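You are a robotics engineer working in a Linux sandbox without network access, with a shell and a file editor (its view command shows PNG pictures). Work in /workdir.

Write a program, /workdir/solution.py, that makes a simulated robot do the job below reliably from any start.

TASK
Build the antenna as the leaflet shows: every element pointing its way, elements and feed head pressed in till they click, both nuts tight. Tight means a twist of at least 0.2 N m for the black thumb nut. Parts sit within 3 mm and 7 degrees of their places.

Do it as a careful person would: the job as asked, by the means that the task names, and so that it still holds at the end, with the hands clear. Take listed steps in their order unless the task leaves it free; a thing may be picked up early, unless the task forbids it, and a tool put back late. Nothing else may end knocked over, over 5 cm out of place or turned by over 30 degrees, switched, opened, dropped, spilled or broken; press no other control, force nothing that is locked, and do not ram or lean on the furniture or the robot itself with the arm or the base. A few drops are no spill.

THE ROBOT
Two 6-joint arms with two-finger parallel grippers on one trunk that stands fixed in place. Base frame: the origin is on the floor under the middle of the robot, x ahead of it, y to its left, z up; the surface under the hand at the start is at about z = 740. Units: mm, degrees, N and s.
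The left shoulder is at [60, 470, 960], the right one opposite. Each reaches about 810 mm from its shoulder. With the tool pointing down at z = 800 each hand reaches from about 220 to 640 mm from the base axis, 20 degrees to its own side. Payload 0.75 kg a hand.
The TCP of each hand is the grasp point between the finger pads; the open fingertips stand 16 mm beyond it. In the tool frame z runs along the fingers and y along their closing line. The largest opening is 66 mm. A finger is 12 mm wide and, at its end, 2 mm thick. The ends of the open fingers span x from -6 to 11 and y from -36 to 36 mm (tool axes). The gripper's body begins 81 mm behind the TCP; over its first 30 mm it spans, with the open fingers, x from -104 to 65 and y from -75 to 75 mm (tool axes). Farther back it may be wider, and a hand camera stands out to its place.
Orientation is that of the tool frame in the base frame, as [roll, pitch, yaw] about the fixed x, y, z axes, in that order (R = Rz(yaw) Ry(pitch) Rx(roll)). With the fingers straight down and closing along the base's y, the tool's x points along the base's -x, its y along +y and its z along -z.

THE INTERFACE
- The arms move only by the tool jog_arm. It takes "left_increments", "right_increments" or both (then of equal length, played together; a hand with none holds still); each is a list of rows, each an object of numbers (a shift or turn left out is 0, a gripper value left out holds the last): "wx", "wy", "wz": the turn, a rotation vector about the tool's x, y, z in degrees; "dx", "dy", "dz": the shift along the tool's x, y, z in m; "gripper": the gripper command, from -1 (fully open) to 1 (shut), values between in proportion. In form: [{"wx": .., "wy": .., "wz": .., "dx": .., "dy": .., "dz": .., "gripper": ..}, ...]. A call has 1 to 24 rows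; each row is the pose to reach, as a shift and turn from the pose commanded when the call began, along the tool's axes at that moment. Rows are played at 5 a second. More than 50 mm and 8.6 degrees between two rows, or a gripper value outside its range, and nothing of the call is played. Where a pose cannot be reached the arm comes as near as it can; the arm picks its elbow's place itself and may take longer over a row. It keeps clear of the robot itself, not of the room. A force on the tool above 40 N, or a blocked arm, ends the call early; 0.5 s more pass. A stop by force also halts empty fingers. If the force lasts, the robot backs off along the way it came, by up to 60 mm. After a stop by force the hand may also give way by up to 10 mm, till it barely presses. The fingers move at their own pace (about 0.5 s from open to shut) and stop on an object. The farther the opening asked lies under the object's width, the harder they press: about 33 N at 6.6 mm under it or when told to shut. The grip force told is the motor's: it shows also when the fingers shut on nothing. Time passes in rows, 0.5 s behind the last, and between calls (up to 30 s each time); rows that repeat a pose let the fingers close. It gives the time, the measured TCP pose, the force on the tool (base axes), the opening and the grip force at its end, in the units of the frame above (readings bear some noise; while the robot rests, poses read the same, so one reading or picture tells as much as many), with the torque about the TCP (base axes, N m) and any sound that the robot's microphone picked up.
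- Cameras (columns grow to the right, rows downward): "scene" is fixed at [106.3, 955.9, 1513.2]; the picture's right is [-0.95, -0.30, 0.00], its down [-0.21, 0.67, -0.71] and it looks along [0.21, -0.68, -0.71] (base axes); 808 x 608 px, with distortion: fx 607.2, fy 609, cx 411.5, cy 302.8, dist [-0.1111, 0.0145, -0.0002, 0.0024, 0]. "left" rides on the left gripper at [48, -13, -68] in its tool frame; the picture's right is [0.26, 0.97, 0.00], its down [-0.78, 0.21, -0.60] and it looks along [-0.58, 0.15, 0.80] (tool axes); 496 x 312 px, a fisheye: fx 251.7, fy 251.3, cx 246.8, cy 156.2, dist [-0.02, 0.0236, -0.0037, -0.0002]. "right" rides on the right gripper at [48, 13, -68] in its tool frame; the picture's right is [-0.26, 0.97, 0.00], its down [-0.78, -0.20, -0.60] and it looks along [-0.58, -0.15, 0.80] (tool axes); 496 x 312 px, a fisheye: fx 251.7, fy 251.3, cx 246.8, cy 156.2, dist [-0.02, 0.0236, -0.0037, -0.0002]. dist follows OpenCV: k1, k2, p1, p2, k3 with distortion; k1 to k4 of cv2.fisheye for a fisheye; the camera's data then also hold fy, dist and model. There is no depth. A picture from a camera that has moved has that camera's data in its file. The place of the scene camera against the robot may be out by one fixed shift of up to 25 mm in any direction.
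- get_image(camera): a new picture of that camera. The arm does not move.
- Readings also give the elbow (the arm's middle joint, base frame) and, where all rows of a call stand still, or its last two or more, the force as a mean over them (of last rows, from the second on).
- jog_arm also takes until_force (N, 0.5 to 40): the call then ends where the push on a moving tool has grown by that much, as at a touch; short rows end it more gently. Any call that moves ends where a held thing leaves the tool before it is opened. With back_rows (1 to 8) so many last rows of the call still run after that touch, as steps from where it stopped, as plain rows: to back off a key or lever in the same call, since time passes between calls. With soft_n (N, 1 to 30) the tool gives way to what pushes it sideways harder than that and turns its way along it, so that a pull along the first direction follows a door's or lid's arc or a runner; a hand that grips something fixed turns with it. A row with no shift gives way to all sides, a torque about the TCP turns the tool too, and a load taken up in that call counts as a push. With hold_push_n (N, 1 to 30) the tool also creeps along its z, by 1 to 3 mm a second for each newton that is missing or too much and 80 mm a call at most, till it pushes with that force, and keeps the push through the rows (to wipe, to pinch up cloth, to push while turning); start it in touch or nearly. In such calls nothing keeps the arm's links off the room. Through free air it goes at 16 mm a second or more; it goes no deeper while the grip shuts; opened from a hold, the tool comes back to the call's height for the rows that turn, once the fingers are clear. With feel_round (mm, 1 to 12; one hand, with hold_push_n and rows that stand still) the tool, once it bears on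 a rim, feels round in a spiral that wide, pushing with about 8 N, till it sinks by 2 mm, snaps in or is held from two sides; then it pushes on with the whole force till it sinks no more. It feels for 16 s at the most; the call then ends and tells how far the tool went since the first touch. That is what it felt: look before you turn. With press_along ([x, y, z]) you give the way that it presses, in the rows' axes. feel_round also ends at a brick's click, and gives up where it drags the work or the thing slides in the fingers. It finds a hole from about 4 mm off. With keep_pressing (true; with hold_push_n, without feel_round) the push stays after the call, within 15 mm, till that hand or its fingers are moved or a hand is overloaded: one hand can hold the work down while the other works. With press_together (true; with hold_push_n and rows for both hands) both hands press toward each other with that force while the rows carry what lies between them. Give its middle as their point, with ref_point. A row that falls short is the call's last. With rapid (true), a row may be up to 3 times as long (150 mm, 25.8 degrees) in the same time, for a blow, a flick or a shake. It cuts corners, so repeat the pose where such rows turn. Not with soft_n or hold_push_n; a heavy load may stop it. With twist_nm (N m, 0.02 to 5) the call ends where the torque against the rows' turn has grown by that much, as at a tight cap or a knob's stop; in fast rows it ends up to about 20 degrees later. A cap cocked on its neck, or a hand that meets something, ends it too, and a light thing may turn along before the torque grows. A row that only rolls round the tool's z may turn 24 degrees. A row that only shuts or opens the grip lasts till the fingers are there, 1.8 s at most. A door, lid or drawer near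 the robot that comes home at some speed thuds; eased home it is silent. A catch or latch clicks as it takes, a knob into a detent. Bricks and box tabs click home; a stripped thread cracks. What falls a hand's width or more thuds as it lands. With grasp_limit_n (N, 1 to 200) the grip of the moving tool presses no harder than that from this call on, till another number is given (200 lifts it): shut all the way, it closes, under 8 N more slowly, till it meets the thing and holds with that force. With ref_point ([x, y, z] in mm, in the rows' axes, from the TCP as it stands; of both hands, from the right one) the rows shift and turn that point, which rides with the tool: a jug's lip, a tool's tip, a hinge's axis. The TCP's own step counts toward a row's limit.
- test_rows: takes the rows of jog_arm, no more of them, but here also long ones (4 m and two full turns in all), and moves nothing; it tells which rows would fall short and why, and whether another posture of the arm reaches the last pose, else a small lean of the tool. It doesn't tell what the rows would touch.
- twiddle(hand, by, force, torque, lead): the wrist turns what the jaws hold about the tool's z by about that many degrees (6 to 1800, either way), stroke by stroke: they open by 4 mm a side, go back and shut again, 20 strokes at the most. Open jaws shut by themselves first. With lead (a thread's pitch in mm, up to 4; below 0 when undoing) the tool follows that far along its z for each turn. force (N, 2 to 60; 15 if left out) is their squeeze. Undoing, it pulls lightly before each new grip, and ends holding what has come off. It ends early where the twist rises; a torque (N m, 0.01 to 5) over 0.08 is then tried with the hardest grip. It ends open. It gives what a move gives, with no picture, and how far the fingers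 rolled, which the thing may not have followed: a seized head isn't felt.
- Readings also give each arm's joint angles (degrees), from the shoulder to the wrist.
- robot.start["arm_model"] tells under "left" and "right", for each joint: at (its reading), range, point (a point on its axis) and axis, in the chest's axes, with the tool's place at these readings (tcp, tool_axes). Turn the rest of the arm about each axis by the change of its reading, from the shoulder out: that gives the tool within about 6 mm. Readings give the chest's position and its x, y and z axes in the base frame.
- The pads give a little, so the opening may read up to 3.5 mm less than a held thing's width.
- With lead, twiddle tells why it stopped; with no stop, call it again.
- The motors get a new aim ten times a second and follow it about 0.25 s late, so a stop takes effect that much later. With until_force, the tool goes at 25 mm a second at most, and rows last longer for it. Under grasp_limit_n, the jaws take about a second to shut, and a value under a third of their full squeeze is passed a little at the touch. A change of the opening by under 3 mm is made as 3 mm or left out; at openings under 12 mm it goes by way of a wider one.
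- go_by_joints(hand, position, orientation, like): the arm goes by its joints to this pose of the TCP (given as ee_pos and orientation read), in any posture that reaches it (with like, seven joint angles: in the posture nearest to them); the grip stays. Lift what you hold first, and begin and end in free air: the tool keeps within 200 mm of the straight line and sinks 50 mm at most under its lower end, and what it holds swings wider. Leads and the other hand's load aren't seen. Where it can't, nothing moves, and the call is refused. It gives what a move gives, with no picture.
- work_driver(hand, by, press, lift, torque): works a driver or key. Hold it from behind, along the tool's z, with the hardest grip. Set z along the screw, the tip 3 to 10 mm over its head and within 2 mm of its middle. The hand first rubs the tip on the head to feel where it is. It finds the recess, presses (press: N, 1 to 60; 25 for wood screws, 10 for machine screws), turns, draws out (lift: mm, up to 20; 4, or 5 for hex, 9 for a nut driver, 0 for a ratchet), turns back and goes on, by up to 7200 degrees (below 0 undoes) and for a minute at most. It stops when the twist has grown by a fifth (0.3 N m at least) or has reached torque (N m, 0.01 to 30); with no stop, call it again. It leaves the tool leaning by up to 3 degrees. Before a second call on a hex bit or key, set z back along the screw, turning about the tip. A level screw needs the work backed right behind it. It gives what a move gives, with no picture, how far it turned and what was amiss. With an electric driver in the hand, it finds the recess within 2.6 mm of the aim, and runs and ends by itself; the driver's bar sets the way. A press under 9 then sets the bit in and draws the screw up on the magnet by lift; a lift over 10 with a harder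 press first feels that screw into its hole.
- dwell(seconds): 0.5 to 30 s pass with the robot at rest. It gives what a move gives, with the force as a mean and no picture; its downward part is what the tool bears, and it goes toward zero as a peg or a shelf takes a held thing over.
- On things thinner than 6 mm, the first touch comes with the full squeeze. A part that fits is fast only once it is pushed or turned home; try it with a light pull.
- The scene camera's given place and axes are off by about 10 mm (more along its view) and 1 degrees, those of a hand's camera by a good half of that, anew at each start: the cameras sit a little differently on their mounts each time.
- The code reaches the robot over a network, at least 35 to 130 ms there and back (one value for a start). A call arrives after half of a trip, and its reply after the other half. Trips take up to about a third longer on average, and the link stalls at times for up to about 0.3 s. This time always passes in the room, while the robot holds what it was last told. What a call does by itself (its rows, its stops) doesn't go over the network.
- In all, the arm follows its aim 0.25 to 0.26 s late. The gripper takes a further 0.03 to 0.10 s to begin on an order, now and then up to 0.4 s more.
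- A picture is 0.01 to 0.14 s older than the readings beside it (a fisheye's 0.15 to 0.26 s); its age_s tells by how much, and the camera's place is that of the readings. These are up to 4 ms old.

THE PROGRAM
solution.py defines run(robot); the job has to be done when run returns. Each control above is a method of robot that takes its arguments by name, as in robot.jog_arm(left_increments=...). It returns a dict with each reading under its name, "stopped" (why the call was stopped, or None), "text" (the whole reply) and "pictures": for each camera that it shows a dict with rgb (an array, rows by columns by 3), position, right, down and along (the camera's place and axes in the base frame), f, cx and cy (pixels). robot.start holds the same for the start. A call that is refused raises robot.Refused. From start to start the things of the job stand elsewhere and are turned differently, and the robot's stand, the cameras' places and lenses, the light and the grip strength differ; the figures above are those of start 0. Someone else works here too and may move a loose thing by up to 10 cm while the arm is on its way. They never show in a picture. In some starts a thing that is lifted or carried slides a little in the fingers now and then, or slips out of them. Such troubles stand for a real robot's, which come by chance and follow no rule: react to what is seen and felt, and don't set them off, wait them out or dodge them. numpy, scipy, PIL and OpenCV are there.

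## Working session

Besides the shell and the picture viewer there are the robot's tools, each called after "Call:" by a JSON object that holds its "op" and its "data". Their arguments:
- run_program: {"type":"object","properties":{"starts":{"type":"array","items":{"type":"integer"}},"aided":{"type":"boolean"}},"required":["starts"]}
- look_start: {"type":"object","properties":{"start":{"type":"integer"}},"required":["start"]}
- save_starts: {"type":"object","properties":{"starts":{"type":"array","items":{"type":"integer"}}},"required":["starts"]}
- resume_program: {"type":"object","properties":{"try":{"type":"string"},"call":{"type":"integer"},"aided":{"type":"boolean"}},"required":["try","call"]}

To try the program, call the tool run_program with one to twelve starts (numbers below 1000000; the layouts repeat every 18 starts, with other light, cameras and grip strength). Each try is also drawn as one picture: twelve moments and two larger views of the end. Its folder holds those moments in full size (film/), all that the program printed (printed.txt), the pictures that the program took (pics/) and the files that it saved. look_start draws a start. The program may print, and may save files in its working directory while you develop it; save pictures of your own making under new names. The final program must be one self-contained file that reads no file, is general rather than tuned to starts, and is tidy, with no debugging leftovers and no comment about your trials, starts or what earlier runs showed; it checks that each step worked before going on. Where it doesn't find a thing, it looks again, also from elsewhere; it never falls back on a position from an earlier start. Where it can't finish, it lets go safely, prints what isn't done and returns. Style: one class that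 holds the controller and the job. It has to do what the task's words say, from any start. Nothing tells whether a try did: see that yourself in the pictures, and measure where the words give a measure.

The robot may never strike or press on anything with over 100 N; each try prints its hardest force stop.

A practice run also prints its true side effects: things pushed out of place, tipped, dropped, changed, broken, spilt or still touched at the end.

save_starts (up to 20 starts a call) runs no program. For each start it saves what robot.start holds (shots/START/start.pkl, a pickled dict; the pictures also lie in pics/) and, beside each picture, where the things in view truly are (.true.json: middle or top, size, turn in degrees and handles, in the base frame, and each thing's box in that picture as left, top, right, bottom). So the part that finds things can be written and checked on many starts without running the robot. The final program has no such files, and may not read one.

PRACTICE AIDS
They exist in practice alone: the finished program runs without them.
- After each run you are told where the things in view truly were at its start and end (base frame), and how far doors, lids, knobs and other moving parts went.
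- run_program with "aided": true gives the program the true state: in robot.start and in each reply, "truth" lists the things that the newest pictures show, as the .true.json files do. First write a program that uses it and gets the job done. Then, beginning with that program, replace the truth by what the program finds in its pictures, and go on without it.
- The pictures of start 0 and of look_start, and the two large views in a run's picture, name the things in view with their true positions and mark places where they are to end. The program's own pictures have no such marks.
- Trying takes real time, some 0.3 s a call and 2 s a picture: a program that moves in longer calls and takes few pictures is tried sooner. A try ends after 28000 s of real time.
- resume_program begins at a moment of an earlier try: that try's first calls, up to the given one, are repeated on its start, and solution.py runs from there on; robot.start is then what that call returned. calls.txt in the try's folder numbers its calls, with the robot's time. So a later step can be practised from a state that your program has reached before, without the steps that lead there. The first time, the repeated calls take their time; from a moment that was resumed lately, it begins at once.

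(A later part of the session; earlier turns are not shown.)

```bash
cd /workdir/src; cat k_skill.py
```

```text
    # ------------------------------------------------------------ handling parts

    def grip(self, arm, thing, grasp):
        """Shuts the fingers and checks that they have the part. The pads set it straight but for their own plane."""
        off = to_step(inv(thing.pose @ grasp['pose']) @ arm.pose)
        grasp['pose'] = grasp['pose'] @ to_pose(off * [1, 0, 1, 0, 1, 0])
        self.set_fingers(arm, SHUT)
        if not grasp['width'] - 4.5 < arm.opening < grasp['width'] + 3.5:
            self.set_fingers(arm, max(arm.opening, grasp['width']) + GAPE)
            self.line(arm, arm.pose @ move(z=-STANDOFF))
            self.other(arm).examined = 0
            raise RuntimeError(f'the {arm.name} hand missed the {thing.paint} {thing.kind}')
        arm.load, arm.grasp, arm.misses, arm.examined, self.snapped = thing, grasp, 0, 0, False

    def release(self, arm):
        """Opens the fingers a little and draws the hand back."""
        arm.load = None
        self.set_fingers(arm, arm.grasp['width'] + GAPE)
        self.line(arm, arm.pose @ move(z=-STANDOFF))

    def check_load(self, arm):
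        if arm.load and arm.opening < arm.grasp['width'] - 4.8 - .2 * max(0, arm.grasp['width'] - 8):
            thing, arm.load = arm.load, None
            self.lose(thing)
            raise RuntimeError(f'the {thing.paint} {thing.kind} slipped out of the {arm.name} hand')

    def close_in(self, arm, thing, grasp):
        """Brings the open fingers round a part."""
        goal = thing.pose @ grasp['pose']
        self.line(arm, goal @ move(z=-20), grasp['width'] + GAPE)
        self.settle(arm, goal @ move(z=-20), [1.5, 1.5, 2.5, 1.5, 1.5, 1.5])
        self.line(arm, goal @ move(z=-1), pace=6)
        self.settle(arm, goal, [1, 1, .7, 1.5, 1.5, 1.5])

    @staticmethod
    def ways_out(thing, start, points):
        """Ways for a hand that starts at a pose to raise a part: straight up, or after drawing it from under something.
        The long boom may have to be swung round under that thing before it can be drawn out."""
        along = unit(thing.pose[:3, np.ptp(thing.shape.corners, axis=0).argmax()] * [1, 1, 0] + 1e-6)
        draws = [(0, 0, course) for course in [*apply(turn('z', np.arange(0, 360, 30)), along), -start[:3, 2]]]
        roof = points[distance(thing.shape, apply(inv(move(z=40) @ thing.pose), points)) < 0]
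        if thing.kind == 'upper boom' and len(roof):
            draws += itertools.product((25, 50), range(-64, 65, 6), (along, -along))
        pivot = move(*(roof.mean(0) if len(roof) else start[:3, 3]))
        yield [move(z=STANDOFF) @ start]
        for up, length, (first, swing, course) in itertools.product((7, 16, 30), (25, 50, 90, 140, 170, 220), draws):
            about = pivot @ turn('z', swing) @ inv(pivot)
            raised, begun, drawn = move(*np.outer(course, (0, first, first + length))) @ move(z=up) @ start
            yield [raised, *[begun, about @ begun] * (swing != 0), about @ drawn, move(z=STANDOFF) @ about @ drawn]

    def way_out(self, arm, thing, start, width):
        """The best way to raise a part: out of a hole or off a stud, then from under what is above it. None if none is free."""
        points, hand = self.nearby(arm, thing, thing.pose), hand_shape(arm.side, round(width))
        free = next((up for up in range(0, 80, 4) if clearance(thing.shape, move(z=up) @ thing.pose, points, 0) > -2), 0)
        ways, held = list(self.ways_out(thing, move(z=free) @ start, points)), inv(start) @ thing.pose

        def trouble(index):
            corners = np.array([move(z=free) @ start, *ways[index], move(z=60) @ ways[index][-1]])
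            cost = strain(arm.side, corners[1:-1], width).max() / 3
            if cost == np.inf or abs(np.diff(solve_joints(arm.side, corners @ inv(TIP)), axis=0)).max() > 150:
                return np.inf
            for a, b in list(zip(corners, corners[1:]))[::-1]:
                for pose in between(a, b, np.linspace(1, 0, int(np.dot(gap(a, b), (1, 3)) / 7) + 1, False)):
                    needed = min(6, np.dot(gap(corners[0], pose), (1, 3)) / 4 - 4)
                    lack = max(0, needed - min(clearance(hand, pose, points, 6), clearance(thing.shape, pose @ held, points, 6)))
                    cost += lack ** 2 / 20
                    if lack > 7:
                        return np.inf
            return cost
        index = cheapest(np.array([gap(start, way[-1])[0] / 60 for way in ways]), trouble, len(ways))[1]
        return None if index is None else ways[index]

    def lift_out(self, arm):
        for pose in self.way_out(arm, arm.load, arm.pose, arm.opening) or [move(z=STANDOFF) @ arm.pose]:
            self.line(arm, pose, pace=8)
        self.check_load(arm)

    @staticmethod
    def shun(thing, grasp, cost, far=12, turned=25):
        """Makes a grasp, and those like it, less attractive."""
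        thing.grasps['cost'] += cost * (np.array(gap(thing.grasps['pose'], grasp['pose'])).T < (far, turned)).all(1)

    def pick(self, arm, thing, grasp, stance):
        """Picks a part up, unless it turns out to lie otherwise than was thought."""
        self.tried, like = (thing, grasp), thing.pose @ stance['pose']
        if grasp['cost'] < 12 and not self.way_out(arm, thing, like, grasp['width']):
            return self.shun(thing, grasp, 12, 30, 40)
        middle = (like[:3, 3] + apply(thing.pose, thing.shape.middle if thing.kind == 'upper boom' else (0, 0, 0))) / 2
        views = self.look_at([arm], middle, 190, like @ turn('x', 20 * arm.side), thing)
        if views and not self.confirm(thing, views):
            return
        pose = thing.pose @ stance['pose'] @ move(z=-STANDOFF)
        wide = min(self.room(arm, pose, self.surroundings(arm), OPEN), body_room(arm.side, pose[None], OPEN)[0] - 15) > 8
        self.park(self.other(arm))
        self.travel(arm, pose, OPEN if wide else stance['width'] + GAPE)
        if self.confirm(thing, views + [self.look(arm)]):
            self.close_in(arm, thing, stance)
            self.grip(arm, thing, grasp)
            self.lift_out(arm)
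            if stance['width'] > grasp['width']:
                self.examine(arm)

    def hand_over(self, giver, grasp):
        """Passes a part to the other hand, unless it turns out to sit otherwise than was thought."""
        thing, taker, self.tried = giver.load, self.other(giver), (giver.load, grasp)
        pose = self.meeting(giver, thing, giver.grasp, grasp, self.surroundings(giver, hands=False))[1]
        if gap(pose, thing.pose)[0] > 3 or gap(pose, thing.pose)[1] > 3:
            self.park(taker)
            self.travel(giver, pose @ giver.grasp['pose'])
            self.check_load(giver)
        self.travel(taker, thing.pose @ grasp['pose'] @ move(z=-STANDOFF), min(OPEN, grasp['width'] + 35))
        if self.measure_load(giver, self.look(taker)):
            self.close_in(taker, thing, grasp)
            self.grip(taker, thing, grasp)
            self.release(giver)
            self.park(giver)
            self.check_load(taker)

    def fetch(self, thing, goals, mounting=True):
        """Gets a part into a hand that can set it at one of the goals. Gives that arm and that goal."""
        self.empty_hands(thing)
        for _ in range(12):
            if thing.pose is None:
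                self.search(thing)
            route, holder = self.route(thing, goals, mounting), self.holder(thing)
            if not route.holds:
                if not (mounting and self.relocate(thing, lambda: self.route(thing, goals).cost)):
                    break
            elif not holder:
                self.pick(route.holds[0][0], thing, route.holds[0][1], route.stance)
            elif len(route.holds) > 1:
                self.hand_over(holder, route.holds[1][1])
            else:
                return holder, route.goal
        raise RuntimeError(f'the {thing.paint} {thing.kind} cannot be brought to its place')

    def shove(self, thing):
        """Swings an element that is hard to get at about one of its ends, by pushing on the other. Tells whether it did."""
        if thing.kind != 'element' or self.holder(thing):
            return False
        pose, end, options = thing.pose, thing.shape.corners[:, 0].max(), []
        for (pivot, point), swing in itertools.product(((0, end - 10), (0, end / 2), (end, 20)), (-65, -40, 40, 65)):
            about = move(*apply(pose, (pivot, 0, 0)))
            swung = about @ turn('z', swing) @ inv(about)
            spot, behind = apply(pose, (point, 0, 0)) - (0, 0, 3), np.cross(pose[:3, 0], (0, 0, np.sign(swing * (point - pivot))))
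            thing.pose = swung @ pose
            cost = self.reach_cost(thing) if self.vacant(apply(thing.pose, thing.shape.corners), ()).all() else np.inf
            for arm in self.arms * int(cost < HOPELESS):
                effort, poses = self.pushing(arm, thing, (spot + 12 * behind, apply(swung, spot + 8 * behind)))
                options += [(cost + effort / 3, arm, poses)] * bool(poses)
            thing.pose = pose
        return options

    def free_places(self, thing):
        """Poses in which a part may be laid on the bench; first those that are handy and need little tilting."""
        holder, ways = self.holder(thing), thing.resting
        if holder:
            ways = np.concatenate([ways, [np.eye(4), placed(DOWN @ inv(holder.grasp['pose']), 0)]])
        x, y, yaw = (axis.ravel() for axis in np.meshgrid(np.arange(-215, 120, 45), np.arange(-600, 300, 50), np.arange(0, 360, 45)))
        spots = self.boom.pose @ move(x, y, FLOOR) @ turn('z', yaw + 22 * (y % 100 > 0))
        poses = (spots[:, None] @ move(*-thing.shape.middle * [1, 1, 0]) @ ways).reshape(-1, 4, 4)
        poses = move(z=-headroom(thing.shape, poses)) @ poses
        for rest in self.things:
            if (rest.kind, thing.kind) == ('rest', 'upper boom'):
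                spots = rest.pose @ move(0, np.arange(-40, 41, 20), 10) @ turn('z', np.array([[0], [180]]))
                poses = np.concatenate([poses, (spots[:, :, None] @ move(*-thing.shape.middle) @ thing.resting).reshape(-1, 4, 4)])
        poses = poses[self.vacant(apply(poses, thing.shape.corners[::5]), ()).all(1)]
        costs = (norm(apply(poses, thing.shape.middle)[:, :2] - (340, 80), axis=1) + self.dice.uniform(0, 250, len(poses))
                 + 4 * angle_between(poses[:, 2, :3], thing.pose[2, :3]) * (holder is None))
        points = self.surroundings(self.arms[0], thing, hands=False)
        low, room = points[points[:, 2] < TABLE + 50], 8 if thing.kind == 'upper boom' else 20
        return (pose for pose in poses[np.argsort(costs)]
                if clearance(thing.shape, pose, low[low[:, 2] > TABLE + headroom(thing.shape, pose) + 2], room) >= room
                and not self.roofing(thing, pose, points))

    def relocate(self, thing, prospect=float, bound=HOPELESS):
        """Lays a part down elsewhere, if there is a place for which prospect() gives a cost under a bound."""
        def with_drops(poses):
            return (move(z=np.array([2.5, 7, 14]))[:, None] @ poses).reshape(-1, 4, 4)
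        places, options, holder, pose = self.free_places(thing), [], self.holder(thing), thing.pose
        for _ in range(40):
            goals = np.array(list(itertools.islice(places, 8)))
            if len(options) > 3 or not len(goals):
                break
            route = self.route(thing, with_drops(goals), False)
            if route.holds:
                thing.pose = self.bedded(thing, route.goal, 20)
                if holder:
                    holder.load = None
                cost = prospect()
                options += [(route.cost + cost, thing.pose)] * bool(cost < bound)
                thing.pose = pose
                if holder:
                    holder.load = thing
        if options:
            self.lay_down(*self.fetch(thing, with_drops(min(options, key=lambda option: option[0])[1]), False))
        return bool(options)

    def empty_hands(self, apart=None):
        for arm in self.arms:
            if arm.load and arm.load is not apart and not self.relocate(arm.load):
                raise RuntimeError(f'the {arm.name} hand finds no place to lay its part down')

    def lay_down(self, arm, goal):
        pose = goal @ arm.grasp['pose']
        self.park(self.other(arm))
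        self.travel(arm, move(z=25) @ pose)
        self.check_load(arm)
        self.line(arm, move(z=2) @ pose, pace=6)
        self.settle(arm, pose, [4, 4, .8, 2, 2, 3])
        thing = arm.load
        self.release(arm)
        thing.pose = self.bedded(thing, goal, 20)

    # ------------------------------------------------------------ mounting parts

    def aim(self, arm, step, twist, height, tolerances=(.5, .5, 2.2, 1.2, 1.2, 1.2)):
        """Holds a part at a height above its place. twist: which of its like ways round it is to take.
        Gives the pose that the part is to have, as the hand's camera sees it."""
        thing = arm.load
        foot = (0, thing.shape.middle[1], thing.shape.corners[:, 2].min())
        self.park(self.other(arm))
        self.travel(arm, move(z=height + 14) @ step.base.pose @ step.place @ twist @ arm.grasp['pose'])
        for above in (height + 4, height):
            self.check_load(arm)
            view = self.look(arm)
            if not self.measure_load(arm, view):
                raise RuntimeError(f'the {thing.paint} {thing.kind} has shifted in the {arm.name} hand')
            site = self.site(view, step)
            pose = move(z=above) @ site @ twist @ arm.grasp['pose']
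            self.line(arm, pose, pace=5)
            self.settle(arm, pose, tolerances, apply(inv(twist @ arm.grasp['pose']), foot))
        return site

    def feel_in(self, arm, force):
        """Lowers a part with a force, feeling round for its hole or its stud."""
        down = -arm.tool[2, :3]
        self.line(arm, move(z=-1) @ arm.pose)
        if not self.jog(arm, np.zeros((5, 6)), hold_push_n=force, press_along=down.tolist(), feel_round=3)['stopped']:
            self.jog(arm, np.outer((2, 4, 6, 8), np.r_[down, 0, 0, 0]), until_force=.5)     # a stop sets the command back
        arm.lead = SAG

    def press(self, arm, forces):
        """Presses straight down with one force after the other, until something is heard to snap in."""
        for last, force in zip((3, *forces), forces):
            if self.snapped or self.bear(arm, arm.joints, np.linspace(last, force, 4)[[1, 2, 3, 3]], until_force=38):
                break
        self.bear(arm, arm.joints, [-1])

    @staticmethod
    def offset(site, thing):
        """How far a part is beside a place, and how far above it."""
        x, y, z = apply(inv(site) @ thing.pose, thing.shape.middle) - thing.shape.middle
        return np.hypot(x, y), z

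    def give_up_try(self, arm, trouble):
        self.check_load(arm)
        arm.misses += 1
        self.lift_out(arm)
        self.examine(arm)
        raise RuntimeError(f'the {arm.load.paint} {arm.load.kind} {trouble}')

    def plug_in(self, arm, step, twist):
        """Presses an element or the feed head into its square hole until it snaps."""
        thing = arm.load
        height = HOVER - thing.shape.corners[:, 2].min() - step.place[2, 3]
        site = self.aim(arm, step, twist, height)
        self.snapped = False
        self.feel_in(arm, 12)
        beside, above = self.offset(site, thing)
        if beside < 3.5 and above < height - 6:
            self.press(arm, (16, 26))
        if not self.snapped and (beside > 3.5 or not -6 < self.offset(site, thing)[1] < 6):
            self.give_up_try(arm, 'did not go into its hole')
        self.release(arm)
        thing.pose = site @ twist
        if not self.snapped:
            self.thumb(arm, thing)
        if not self.snapped:
            raise RuntimeError(f'the {thing.paint} {thing.kind} did not snap in')

    def thumb(self, arm, thing):
        """Presses on the top of a part with the shut fingers, which hold more than their grip on it does."""
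        pose = thing.pose @ arm.grasp['pose']
        corner = np.clip(-20 * pose[2, 0], -4.5, 4.5)       # where a leaning fingertip touches
        pose = placed(pose, apply(thing.pose, (0, 0, thing.shape.corners[:, 2].max()))) @ move(-corner)
        self.line(arm, move(z=12) @ pose, SHUT)
        self.settle(arm, move(z=8) @ pose, [.7, .7, 2, 2, 2, 3])
        self.line(arm, move(z=1) @ pose, pace=4)
        self.press(arm, (8, 16, 26, 33, 36))
        self.line(arm, move(z=10) @ pose, pace=6)
        self.line(arm, arm.pose @ move(z=-STANDOFF), arm.grasp['width'] + GAPE)

    @staticmethod
    def over_stud(step, thing):
        """The height above its place at which a part just clears the stud."""
        return BOOM_TOP + STUD_TOP + HOVER - thing.shape.corners[:, 2].min() - (step.base.pose @ step.place)[2, 3]

    def slip_on(self, arm, step, twist):
        """Lowers a spacer or a nut over its stud, or the upper boom over both."""
        thing = arm.load
        height = self.over_stud(step, thing)
        site = self.aim(arm, step, twist, height, (.5, .5, 2, .4, 1, .15) if thing.kind == 'upper boom' else (.5, .5, 2.2, 1.2, 1.2, 3))
        for _ in range(4):
            self.feel_in(arm, 9)
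            beside, above = self.offset(site, thing)
            if beside > 4.5 or above < step.proud - 4:
                break
            if above < step.proud + 2.5:
                return self.release(arm)
            self.line(arm, move(z=above + 1.5) @ site @ twist @ arm.grasp['pose'])
        self.give_up_try(arm, 'did not go on')

    def stroke(self, seat):
        """The arm that can turn a nut farthest in one stroke, and the poses of its hand along that stroke, a row apart.
        Upright, the hand turns about the wrist's axis; where that is out of reach, it leans and swings round the nut."""
        options = []
        for arm, tilt in itertools.product(self.arms, range(-32, 33, 8)):
            poses = (seat @ turn('z', -np.arange(0, 540, 7.5)) @ move(z=3 + abs(tilt) / 15) @ DOWN
                     @ turn('y', tilt) @ move(0 if tilt else TIP[0, 3], 0, 5))
            joints = solve_joints(arm.side, poses @ inv(TIP))
            for first, count in itertools.product(range(48), range(7, 24, 2)):
                some = joints[first:first + count]
                if leeway(some).min() > 3 and abs(np.diff(some, axis=0)).max() < 20:
                    cost = abs(tilt) / 4 - count + 2 * crowding(leeway(some).min(), 3, 15)
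                    options.append((cost, arm, poses[first:first + count]))
        if not options:
            raise RuntimeError('neither hand can turn the nut')
        return min(options, key=lambda option: option[0])[1:]

    def wring(self, arm, path, idle):
        """Turns a seated nut on in small steps, to well beyond the twist that is asked for. Tells whether it got tight.
        idle: the twist that is read while the nut runs freely."""
        twists = [0.]
        while len(twists) < 13 and twists[-1] < 1.5 * TIGHT:
            self.follow(arm, (arm.joints + (path[1] - path[0]) / 3)[None])
            twists.append(self.reply[arm.name + '_moment'][2] - idle)
        return max(twists) > 1.1 * TIGHT

    def tighten(self, step):
        """Screws a nut down stroke by stroke, bearing lightly on it, until it is seen to be down and felt to be tight."""
        nut, seat = step.thing, step.base.pose @ step.place
        arm, poses = self.stroke(seat)
        path, idling, seated, tight = solve_joints(arm.side, poses @ inv(TIP)), [], False, False
        self.park(self.other(arm))
        self.travel(arm, poses[0] @ move(z=-STANDOFF), NUT_WIDTH + 20)
        self.line(arm, poses[0])
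        for _ in range(int(THREAD * 60 / len(poses)) + 8):
            self.settle(arm, poses[0], [1.2, 1.2, 2, 2, 2, 5])
            self.set_fingers(arm, SHUT)
            gone = arm.opening < NUT_WIDTH - 5
            if seated:
                seated, tight = False, self.wring(arm, path, np.median(idling or [.06]))
            elif not gone:
                seated = self.bear(arm, path[1:] - path[0] + arm.joints, [4], twist_nm=.15)
                idling += [self.reply[arm.name + '_moment'][2]] * (not seated)
            self.set_fingers(arm, NUT_WIDTH + 20)
            self.follow(arm, path[gap(poses, arm.pose)[1].argmin()::-1])
            if tight:
                nut.pose = fit([self.look(arm)], nut.shape, seat, [1, 1, 3, 1, 1, 1], self.screens(nut), (6, 4, 2, 1.5)).pose
                tight = self.offset(seat, nut)[1] < 1.6
            if tight or gone:
                break
        self.line(arm, arm.pose @ move(z=-STANDOFF))
        if gone:
            nut.loose = True
            self.lose(nut)
        if gone or not tight:
            raise RuntimeError('the nut has come off its stud' if gone else 'the nut is not tight')
```

```bash
cd /workdir/src; cat i_look.py
```

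```text
    # ------------------------------------------------------------ looking

    def screens(self, *apart):
        """The known things, as what may hide others."""
        return [(thing.shape, thing.pose, .5) for thing in self.things if thing.pose is not None and thing not in apart]

    def pose_view(self, view):
        """Gives a view its camera's place and its finger mask, by the present calibration."""
        arm = self.arms[view.side < 0]
        view.pose = grip_pose(arm.side, view.readings, arm.errors) @ to_pose(arm.errors[9:]) @ arm.mount
        if arm.gain is not None:
            if view.opening not in arm.masks:
                arm.masks[view.opening] = finger_mask(view, arm.mount, view.opening)
            view.gain, view.mask = arm.gain, arm.masks[view.opening]
        return view

    def look(self, arm):
        self.read(self.robot.dwell(seconds=.5))
        view = make_view(self.robot.get_image(camera=arm.name)['pictures'][arm.name])
        view.side, view.readings, view.opening = arm.side, arm.readings, round(arm.opening)
        return self.pose_view(view)

    def vantage(self, arm, target, reach, like, *apart):
        """A pose of the hand, turned much as like is, from which its camera sees a point at that reach; and its cost."""
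        yaw, pitch, roll, stretch = (axis.ravel() for axis in np.meshgrid(
            (0, -20, 20, -45, 45, -90, 90, -135, 135, 180), (0, -15, 15, -30, 30), (0, -15, 15, -30, 30), (1, 1.25, 1.6)))
        aims = apply(arm.mount, np.outer(reach * stretch, unit(np.array([0, -.3, 1]))))
        poses = move(*target) @ turn('y', pitch) @ turn('x', roll) @ turn('z', yaw) @ placed(like, 0) @ move(*-aims.T)
        costs = abs(yaw) / 40 + np.hypot(pitch, roll) / 15 + 8 * (stretch - 1) + strain(arm.side, poses)
        points = self.surroundings(arm, hands=False)
        screens = [(shape, inv(pose)) for shape, pose, _ in self.screens(arm.load, *apart)]

        def trouble(index):
            eye = apply(poses[index], arm.mount[:3, 3])
            hidden = any(entry(shape, apply(local, eye), apply(local, [target]))[0] < .93 for shape, local in screens)
            return crowding(self.room(arm, poses[index], points), 14, 16) + 3 * hidden
        cost, index = cheapest(costs, trouble, 150)
        return cost, None if index is None else poses[index]

    def look_at(self, arms, target, reach, like, *apart):
        """A view of a point by whichever of the arms has the best one, in a list that is empty if none has any."""
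        options = [(*self.vantage(arm, target, reach, like, *apart), arm) for arm in arms]
        _, pose, arm = min(options, key=lambda option: option[0] + 3 * (option[2].load is not None) + option[2].parked)
        if pose is None:
            return []
        self.park(self.other(arm))
        self.travel(arm, pose, None if arm.load else OPEN)
        return [self.look(arm)]

    def sight_boom(self, view):
        """Finds the lower boom in a view and takes that into the calibration."""
        arm, boom = self.arms[view.side < 0], self.boom
        reach = 40 if not arm.sightings else 24 if len(arm.sightings) < 4 else 12
        swing = slide(self.pose_view(view), boom.shape, boom.pose, reach)[1]
        result = fit([view], boom.shape, view.pose @ swing @ inv(view.pose) @ boom.pose, [10, 10, 10, 3, 3, 3],
                     reaches=(7, 5, 3, 2, 1.5))
        if result.score > .45 and result.count > 110:
            root = np.linalg.cholesky(result.knowledge + 1e-6 * np.eye(6)).T
            arm.sightings.append((view.readings, inv(view.pose) @ result.pose, root))
            boom.pose = calibrate(self.arms, boom.pose)

    def seat_camera(self, arm, views):
        """Finds how a camera sits on its hand, from what stays the same in its views: the open fingers."""
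        still = Record(**vars(views[0]))
        still.image, still.gain = (np.median([getattr(view, name) for view in views], 0).astype(np.float32)
                                   for name in ('image', 'gain'))
        still.pose = arm.mount
        mount, score = find_mount(still, arm.opening)
        if score > .6:
            arm.mount, arm.gain, arm.masks = mount, still.gain, {}
        return score > .6

    def find_lower_boom(self):
        """Looks along the bench from above until the colour bands of the lower boom show.
        Its stand is toward the back, while the upper boom, which looks much the same, may lie before it."""
        left, views, finds = self.arms[0], [], []
        for x, y, yaw in ((380, 200, 0), (380, 330, 0), (360, 80, 0), (420, 460, 0), (480, 260, 20), (300, 260, -20)):
            self.travel(left, move(x, y, TABLE + 250) @ turn('z', yaw) @ DOWN, OPEN)
            views.append(self.look(left))
            pose, bands = band_pose(views[-1:], BOOM_TOP, lambda poses: poses[:, 1, 1] > .95)
            finds.append((bands + min(0, pose[0, 3] - 420) / 15, pose))
            score, pose = max(finds, key=lambda find: find[0])
            if len(views) > 1 and score > 6:
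                self.boom.pose = pose
                return views
        raise RuntimeError('the lower boom is not to be seen')

    def calibrate_arms(self):
        """Shows the lower boom to each hand's camera from several sides, and learns how arms and cameras are off."""
        for arm in self.arms:
            arm.errors, arm.sightings = USUAL_ERRORS, []
        self.park(self.arms[1])
        views = self.find_lower_boom()
        slants = ((0, 0, 0, 250), (0, 15, 25, 200), (70, 0, -15, 210), (165, 25, 0, 240), (-65, -10, 0, 210), (-15, -30, 0, 200),
                  (0, -10, -30, 200))
        for arm, places in zip(self.arms, ((150, 230, 200, 150, 70, 110, 60), (250, 270, 240, 260, 290, 230, 280))):
            for attempt in range(3):
                for place, (yaw, pitch, roll, reach) in zip(places, slants):
                    like = turn('y', pitch) @ turn('x', roll * arm.side * -1) @ turn('z', yaw * arm.side + 20 * attempt) @ DOWN
                    views += self.look_at([arm], apply(self.boom.pose, (0, -place, 0)), reach + 25, like)
                own = [view for view in views if view.side == arm.side]
                arm.sightings = []
                if self.seat_camera(arm, own):
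                    for view in own:
                        self.sight_boom(view)
                if len(arm.sightings) >= 5:
                    break
            else:
                raise RuntimeError(f'the {arm.name} camera does not make out the lower boom')
        return views

    def stations(self, yaw=0.):
        """Views that cover the bench, one after the other."""
        for row, y in enumerate(np.linspace(BENCH[1][1] - 90, BENCH[1][0] + 90, 7)):
            for x in (-150, 90)[::1 if row % 2 else -1]:
                target = apply(self.boom.pose, (x, y, FLOOR))
                yield from self.look_at(self.arms, target, 320, turn('z', yaw) @ DOWN)

    def find_fixtures(self, views):
        """Finds the leaflet, the racks, the trays and the like, to keep clear of them."""
        self.add('stand', stand(), 'white', self.boom.pose)
        self.add('base plate', base_plate(), 'black', self.boom.pose)
        screens, area = self.screens(), BENCH + self.boom.pose[:2, 3:]
        board = leaflet()
        plan = plan_view(views, [(area[0, 1] - 160, area[0, 1] + 40), area[1]], TABLE, screens)
        guess = outline_poses(plan, board, np.arange(-15, 15, .5), 1)[0]
        near = nearest_views(views, apply(guess, (20, 0, 30)), [], 6)
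        self.add('leaflet', board, 'many', fit(near, board, guess, [8, 8, .1, .1, 10, 2], screens, (8, 5, 3, 2)).pose)
        self.detect(views, [True])
        screens, upper = self.screens(), next(thing for thing in self.things if thing.kind == 'upper boom')
        plans = {height: plan_view(views, area, TABLE + height, screens) for height in (8, 20)}
        for kind, (shape, paint, height, count) in fixtures().items():
            guesses = outline_poses(plans[8 if height < 10 else 20], shape, np.arange(-45, 45, 2.), count + 5)
            if kind == 'rest' and upper.pose is not None:
                guesses += [frame(apply(upper.pose, upper.shape.middle + [0, y, 0]), (0, 0, 1), np.cross(upper.pose[:3, 1], (0, 0, 1)))
                            for y in range(-60, 61, 8)]
            finds, top = [], shape.cloud[shape.cloud[:, 2] > -.1]
            for guess in guesses:
                near = nearest_views(views, guess[:3, 3], [], 5)
                result = fit(near, shape, placed(guess, (*guess[:2, 3], TABLE + height)), [4, 4, 1, .3, .3, 3], screens)
                shares = paint_share(near, apply(result.pose, top), paint, screens)
                finds += [result] * int(result.score > .3 and (shares > .6).sum() > (shares < .2).sum())
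            taken = []
            for result in sorted(finds, key=merit, reverse=True):
                if len(taken) < count and self.vacant(apply(result.pose, top[::20]), taken).all():
                    taken.append(self.add(kind, shape, paint, result.pose))

    def vacant(self, points, others=None):
        """Which points lie over the bench, before the leaflet and outside some things (all known ones unless told)."""
        flat = points.reshape(-1, 3)
        local = apply(inv(self.boom.pose), flat)[:, :2]
        free = ((local > np.array(BENCH)[:, 0]) & (local < np.array(BENCH)[:, 1])).all(1)
        for thing in self.things:
            if thing.kind == 'leaflet':
                local = apply(inv(thing.pose), flat)
                free &= (local[:, 0] < 0) | (abs(local[:, 1]) > 220)
            elif thing.pose is not None and free.any() and (others is None or thing in others):
                free[free] = distance(thing.shape, apply(inv(thing.pose), flat[free])) > 3
        return free.reshape(points.shape[:-1])

    def candidates(self, views, thing, highest):
        """Fits of a part at all the places in the views where it might be."""
        def masks(*paints):
            return [(other.shape, other.pose, 1.5) for other in self.things
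                    if other.pose is not None and (other.paint in paints or other.kind == 'element')]
        screens = self.screens()
        if thing.kind == 'upper boom':
            pose = band_pose(views, TABLE + 25, lambda poses: self.vacant(apply(poses, thing.shape.middle + [0, 0, 8])),
                             masks('many'))[0]
            near = nearest_views(views, apply(pose, thing.shape.middle), [], 6)
            return [best_fit(near, thing.shape, pose @ thing.alike, [6, 6, 6, 3, 8, 3], screens, 6)]
        points = meeting_points(views, thing.paint, masks('many', thing.paint), self.vacant, highest)
        if thing.paint == 'white':
            points += meeting_points(views, 'bright white', masks('many'), self.vacant, highest)
            points += [apply(other.pose, (0, 0, 11)) for other in self.things if other.kind == 'holder']
        if thing.last_seen is not None:
            points += [self.target(step)[:3, 3] for step in self.steps if step.begun and not step.done and step.kind == thing.kind]
        return [find_part(views, thing, point, screens) for index, point in enumerate(points)
                if all(norm(point - earlier) > 4 for earlier in points[:index])]

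    def missing(self):
        return [thing for thing in self.things if thing.pose is None]

    def detect(self, views, sizes=(True, False), highest=62):
        """Looks in the views for the parts whose places are not known. The large one and the best fits are dealt out first."""
        for large in sizes:
            sorts = {(thing.kind, thing.paint): thing for thing in self.missing() if (thing.kind == 'upper boom') == large}
            finds = [(result, sort) for sort, thing in sorts.items() for result in self.candidates(views, thing, highest)]
            for result, sort in sorted(finds, key=lambda find: -find[0].score * find[0].count / (find[0].count + 10)):
                thing = next((thing for thing in self.missing() if (thing.kind, thing.paint) == sort), None)
                if thing and result.score > .42 and result.count > 20 and self.vacant(apply(result.pose, (7, 0, 0))):
                    near = nearest_views(views, apply(result.pose, thing.shape.middle), [], 5)
                    screens = screens_before(near, apply(result.pose, thing.shape.cloud), self.screens())
                    thing.pose = self.resting_fit(near, thing, result.pose, screens).pose

    def bedded(self, thing, pose, near=6):
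        """A part's pose, set down onto what the part lies on if that is near."""
        points = apply(pose, thing.shape.cloud)
        drop = points[:, 2].min() - TABLE
        if thing.kind == 'upper boom' and drop > 4:     # its rest hardly shows under it
            drop -= 8
        for other in self.things:
            if other.kind in ('tray', 'rest', 'rack', 'holder', 'base plate'):
                top = headroom(other.shape, other.pose) + TABLE + np.ptp(other.shape.corners[:, 2])
                over = distance(other.shape, apply(inv(other.pose), points * [1, 1, 0] + [0, 0, top - 2])) < -1
                drop = (points[over, 2] - top).min(initial=drop)
        return move(z=-drop) @ pose if abs(drop) < near else pose

    def resting_fit(self, views, thing, rough, screens):
        """Refines a pose of a part that lies on something: flat on a face, unless the views clearly say otherwise."""
        size, middle = np.ptp(thing.shape.corners, axis=0), apply(rough, thing.shape.middle)
        along = rough[:3, size.argmax()] * (size.max() > 50)
        faces = np.vstack([rough[:3, :3].T, -rough[:3, :3].T])
        swing = np.cross(faces[faces[:, 2].argmax()], unit([0, 0, 1] - along * along[2]))
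        flat = placed(to_pose(np.r_[0, 0, 0, unit(swing) * np.degrees(np.arcsin(norm(swing)))]), middle) @ move(*-middle) @ rough
        about = frame(middle, (0, 0, 1), along + [1e-3, 0, 0])
        flat, free = (fit(views, thing.shape, self.bedded(thing, pose), [4, 4, 1, *tilts, 6], screens, (4, 2, 1.5), pose, about)
                      for pose, tilts in ((flat, (.3, 3 if along.any() else .3)), (rough, (4, 4))))
        return clearly_best(flat, free)

    def survey(self):
        views, more = self.calibrate_arms(), list(self.stations())
        for view in more:
            self.sight_boom(view)
        views = [self.pose_view(view) for view in views + more]
        self.read(self.reply)
        if all(thing.kind != 'leaflet' for thing in self.things):
            self.find_fixtures(views)
        self.detect(views)
        for yaw in (70, -70):
            if self.missing():
                views += self.stations(yaw)
                self.detect(views)

    @staticmethod
    def lose(thing):
        if thing.pose is not None:
            thing.last_seen, thing.pose = apply(thing.pose, thing.shape.middle), None

    def revise(self, views):
        """Forgets the places of those loose parts that the views speak against."""
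        for thing in self.things:
            if thing.loose and thing.pose is not None and not self.holder(thing):
                screens = self.screens(thing)
                near = nearest_views(views, apply(thing.pose, thing.shape.middle), screens, 3)
                result = fit(near, thing.shape, thing.pose, [2] * 6, screens, (4, 2, 1.5))
                if result.count > 40 and result.score < .3:
                    self.lose(thing)

    def search(self, thing, views=()):
        """Looks for a part: in the views at hand, round the place where it was, and then all over the bench."""
        def more_views():
            for yaw, pitch, roll in ((0, 0, 0), (20, -20, 20), (-60, 10, -20), (170, 15, 10)) * (thing.last_seen is not None):
                like = turn('y', pitch) @ turn('x', roll) @ turn('z', yaw) @ DOWN
                yield self.look_at(self.arms, np.r_[thing.last_seen[:2], TABLE + 20], 300, like)
            for yaw in (0, 70, -70):
                yield list(self.stations(yaw + 30 * thing.vain_searches))
                for other in self.things:
                    if other.loose and other.paint == thing.paint and not self.holder(other):
                        self.lose(other)
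        if thing.vain_searches < 2:
            views = list(views)
            for fresh in more_views():
                views += fresh
                if len(views) > 1:
                    self.revise(views)
                    self.detect(views, highest=140)
                if thing.pose is not None:
                    return
        thing.vain_searches += 1
        raise RuntimeError(f'the {thing.paint} {thing.kind} is not to be found')

    def confirm(self, thing, views):
        """Refines the pose of a part on the bench. Tells whether it lies as was thought; if not, it is sought."""
        before = thing.pose
        screens = screens_before(views, apply(before, thing.shape.cloud), self.screens(thing))
        rough = best_fit(views, thing.shape, before @ thing.alike, [3, 3, 3, 5, 5, 5], screens, 6)
        if rough.score < .65 and thing.kind != 'upper boom':
            rough = clearly_best(rough, find_part(views, thing, before[:3, 3], self.screens(thing)))
        result = self.resting_fit(views, thing, rough.pose, screens)
        latest = fit(views[-1:], thing.shape, result.pose, [.5] * 6, screens, (1.5,))
        if result.score < .38 or (latest.count > 15 and latest.score < .25):
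            self.lose(thing)
            self.search(thing, views[-1:])
            return False
        thing.pose = result.pose
        far, turned = gap(before, thing.pose)
        return far < 5 and turned < 12

    def load_screens(self, arm, view):
        return self.screens(arm.load) + [(hand_shape(arm.side, round(arm.opening)), arm.pose, .5)] * (view.side != arm.side)

    def fit_load(self, arm, views, guesses):
        """The best fit, from some guesses, of the part in a hand, as either camera shows it."""
        shape, own = arm.load.shape, views[0].side == arm.side
        spread = [2, .5, 1.2, 1, 3, 1] if own else [2, 2, 2, 5, 4, 1]
        if own and arm.load.kind == 'element':  # seen from within its plane, the bare rod misleads as to its slope
            shape, spread[4] = Record(**{**vars(shape), 'edges': shape.edges[shape.edges[:, 19] != 2]}), .7
        screens = screens_before(views, apply(guesses, shape.cloud[::9]).reshape(-1, 3), self.load_screens(arm, views[0]))
        return max((fit(views, shape, guess, spread, screens, (8, 5, 3, 2, 1.5), about=arm.pose) for guess in guesses), key=merit)

    @staticmethod
    def seat_load(arm, pose):
        """Takes note of how a part sits in a hand, and of whether that grasp will still do to mount it."""
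        thing = arm.load
        thing.pose, arm.grasp['pose'] = pose, inv(pose) @ arm.pose
        far, turned = gap(thing.grasps['pose'][thing.grasps['firm']], arm.grasp['pose'])
        arm.grasp['firm'] = arm.misses < 2 and ((far < 5.5) & (turned < 14)).any()

    def measure_load(self, arm, view):
        """Finds how a part sits in a hand. Tells whether it sits as was thought; if not, it is examined.
        Each examination lowers what is asked of the view."""
        thing, own = arm.load, view.side == arm.side
        swing = slide(view, thing.shape, thing.pose, 14, self.load_screens(arm, view))[1]
        slid = placed(thing.pose, apply(view.pose @ swing @ inv(view.pose), thing.pose[:3, 3]))
        result = clearly_best(*(self.fit_load(arm, [view], pose[None]) for pose in (thing.pose, slid)))
        astray = max(np.divide(gap(thing.pose, result.pose), (3, 5) if own else (8, 12))) / (1 + .6 * arm.examined)
        agreed = astray < 1 and result.score > (.33 if arm.examined else .35 + .2 * astray)
        if agreed:
            self.seat_load(arm, result.pose)
        elif arm.examined < 2:
            self.examine(arm)
            return False
        return True

    def examine(self, arm):
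        """Shows a held part to the other hand's camera, which looks at it from two sides: it may have slid or swung
        between the pads. If it is not made out, it is laid down to be sought."""
        thing, other, views = arm.load, self.other(arm), []
        self.park(other)
        self.travel(arm, move(360, 50 * arm.side, TABLE + 215) @ turn('x', -30 * arm.side) @ DOWN)
        self.check_load(arm)
        for yaw in (20, -20):
            slant = turn('z', yaw * arm.side) @ turn('x', 50 * arm.side) @ DOWN
            self.travel(other, placed(slant, arm.pose[:3, 3]) @ move(*-apply(other.mount, (0, -50, 190))), OPEN)
            views.append(self.look(other))
        self.park(other)
        self.check_load(arm)
        result = self.find_load(arm, views)
        if result.score < .42 or result.count < 30:
            self.empty_hands()
            self.lose(thing)
            raise RuntimeError(f'the {thing.paint} {thing.kind} did not show in the {arm.name} hand')
        aside = arm.pose[:3, 1] @ (result.pose - thing.pose)[:3, 3]     # ill seen from here, and fixed by the pads
        self.seat_load(arm, move(*-arm.pose[:3, 1] * aside * (abs(aside) < 4)) @ result.pose)
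        arm.examined += 1

    def find_load(self, arm, views):
        """The best fit of a held part in the other hand's views, which are first set right by the fingers that hold it."""
        thing, fingers = arm.load, make_shape([(finger_solid(side, arm.opening, (0, 53)), 'black') for side in (1, -1)])
        seen = fit(views, fingers, arm.pose, [3, 3, 3, .3, .3, .3], [(thing.shape, thing.pose, .5)], (10, 6, 3, 2, 1.5)).pose
        for view in views:
            view.pose = arm.pose @ inv(seen) @ view.pose
        result, screens = self.fit_load(arm, views, thing.pose @ thing.alike), self.load_screens(arm, views[0])
        if result.score < .7:
            poses = slipped_poses(views, thing, arm.pose @ move(z=-4), screens)
            result = clearly_best(result, self.fit_load(arm, views, (poses[:, None] @ thing.alike).reshape(-1, 4, 4)))
        if result.score < .55 and thing.kind != 'upper boom':
            result = clearly_best(result, find_part(views, thing, result.pose[:3, 3], screens))
        poses = result.pose @ inv(thing.alike)
        unrolled = self.fit_load(arm, views, poses[gap(poses, thing.pose)[1].argmin(), None])
        return unrolled if thing.kind == 'upper boom' else clearly_best(unrolled, result)

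    def site(self, view, step):
        """Where a step's place on the antenna appears to lie in a view."""
        base, goal = step.base, step.base.pose @ step.place
        result = fit([view], base.shape, base.pose, [2, 2, 1, .5, .5, .6], self.screens(base), (6, 4, 2, 1.5), about=goal)
        return result.pose @ step.place if result.score > .35 else goal
```

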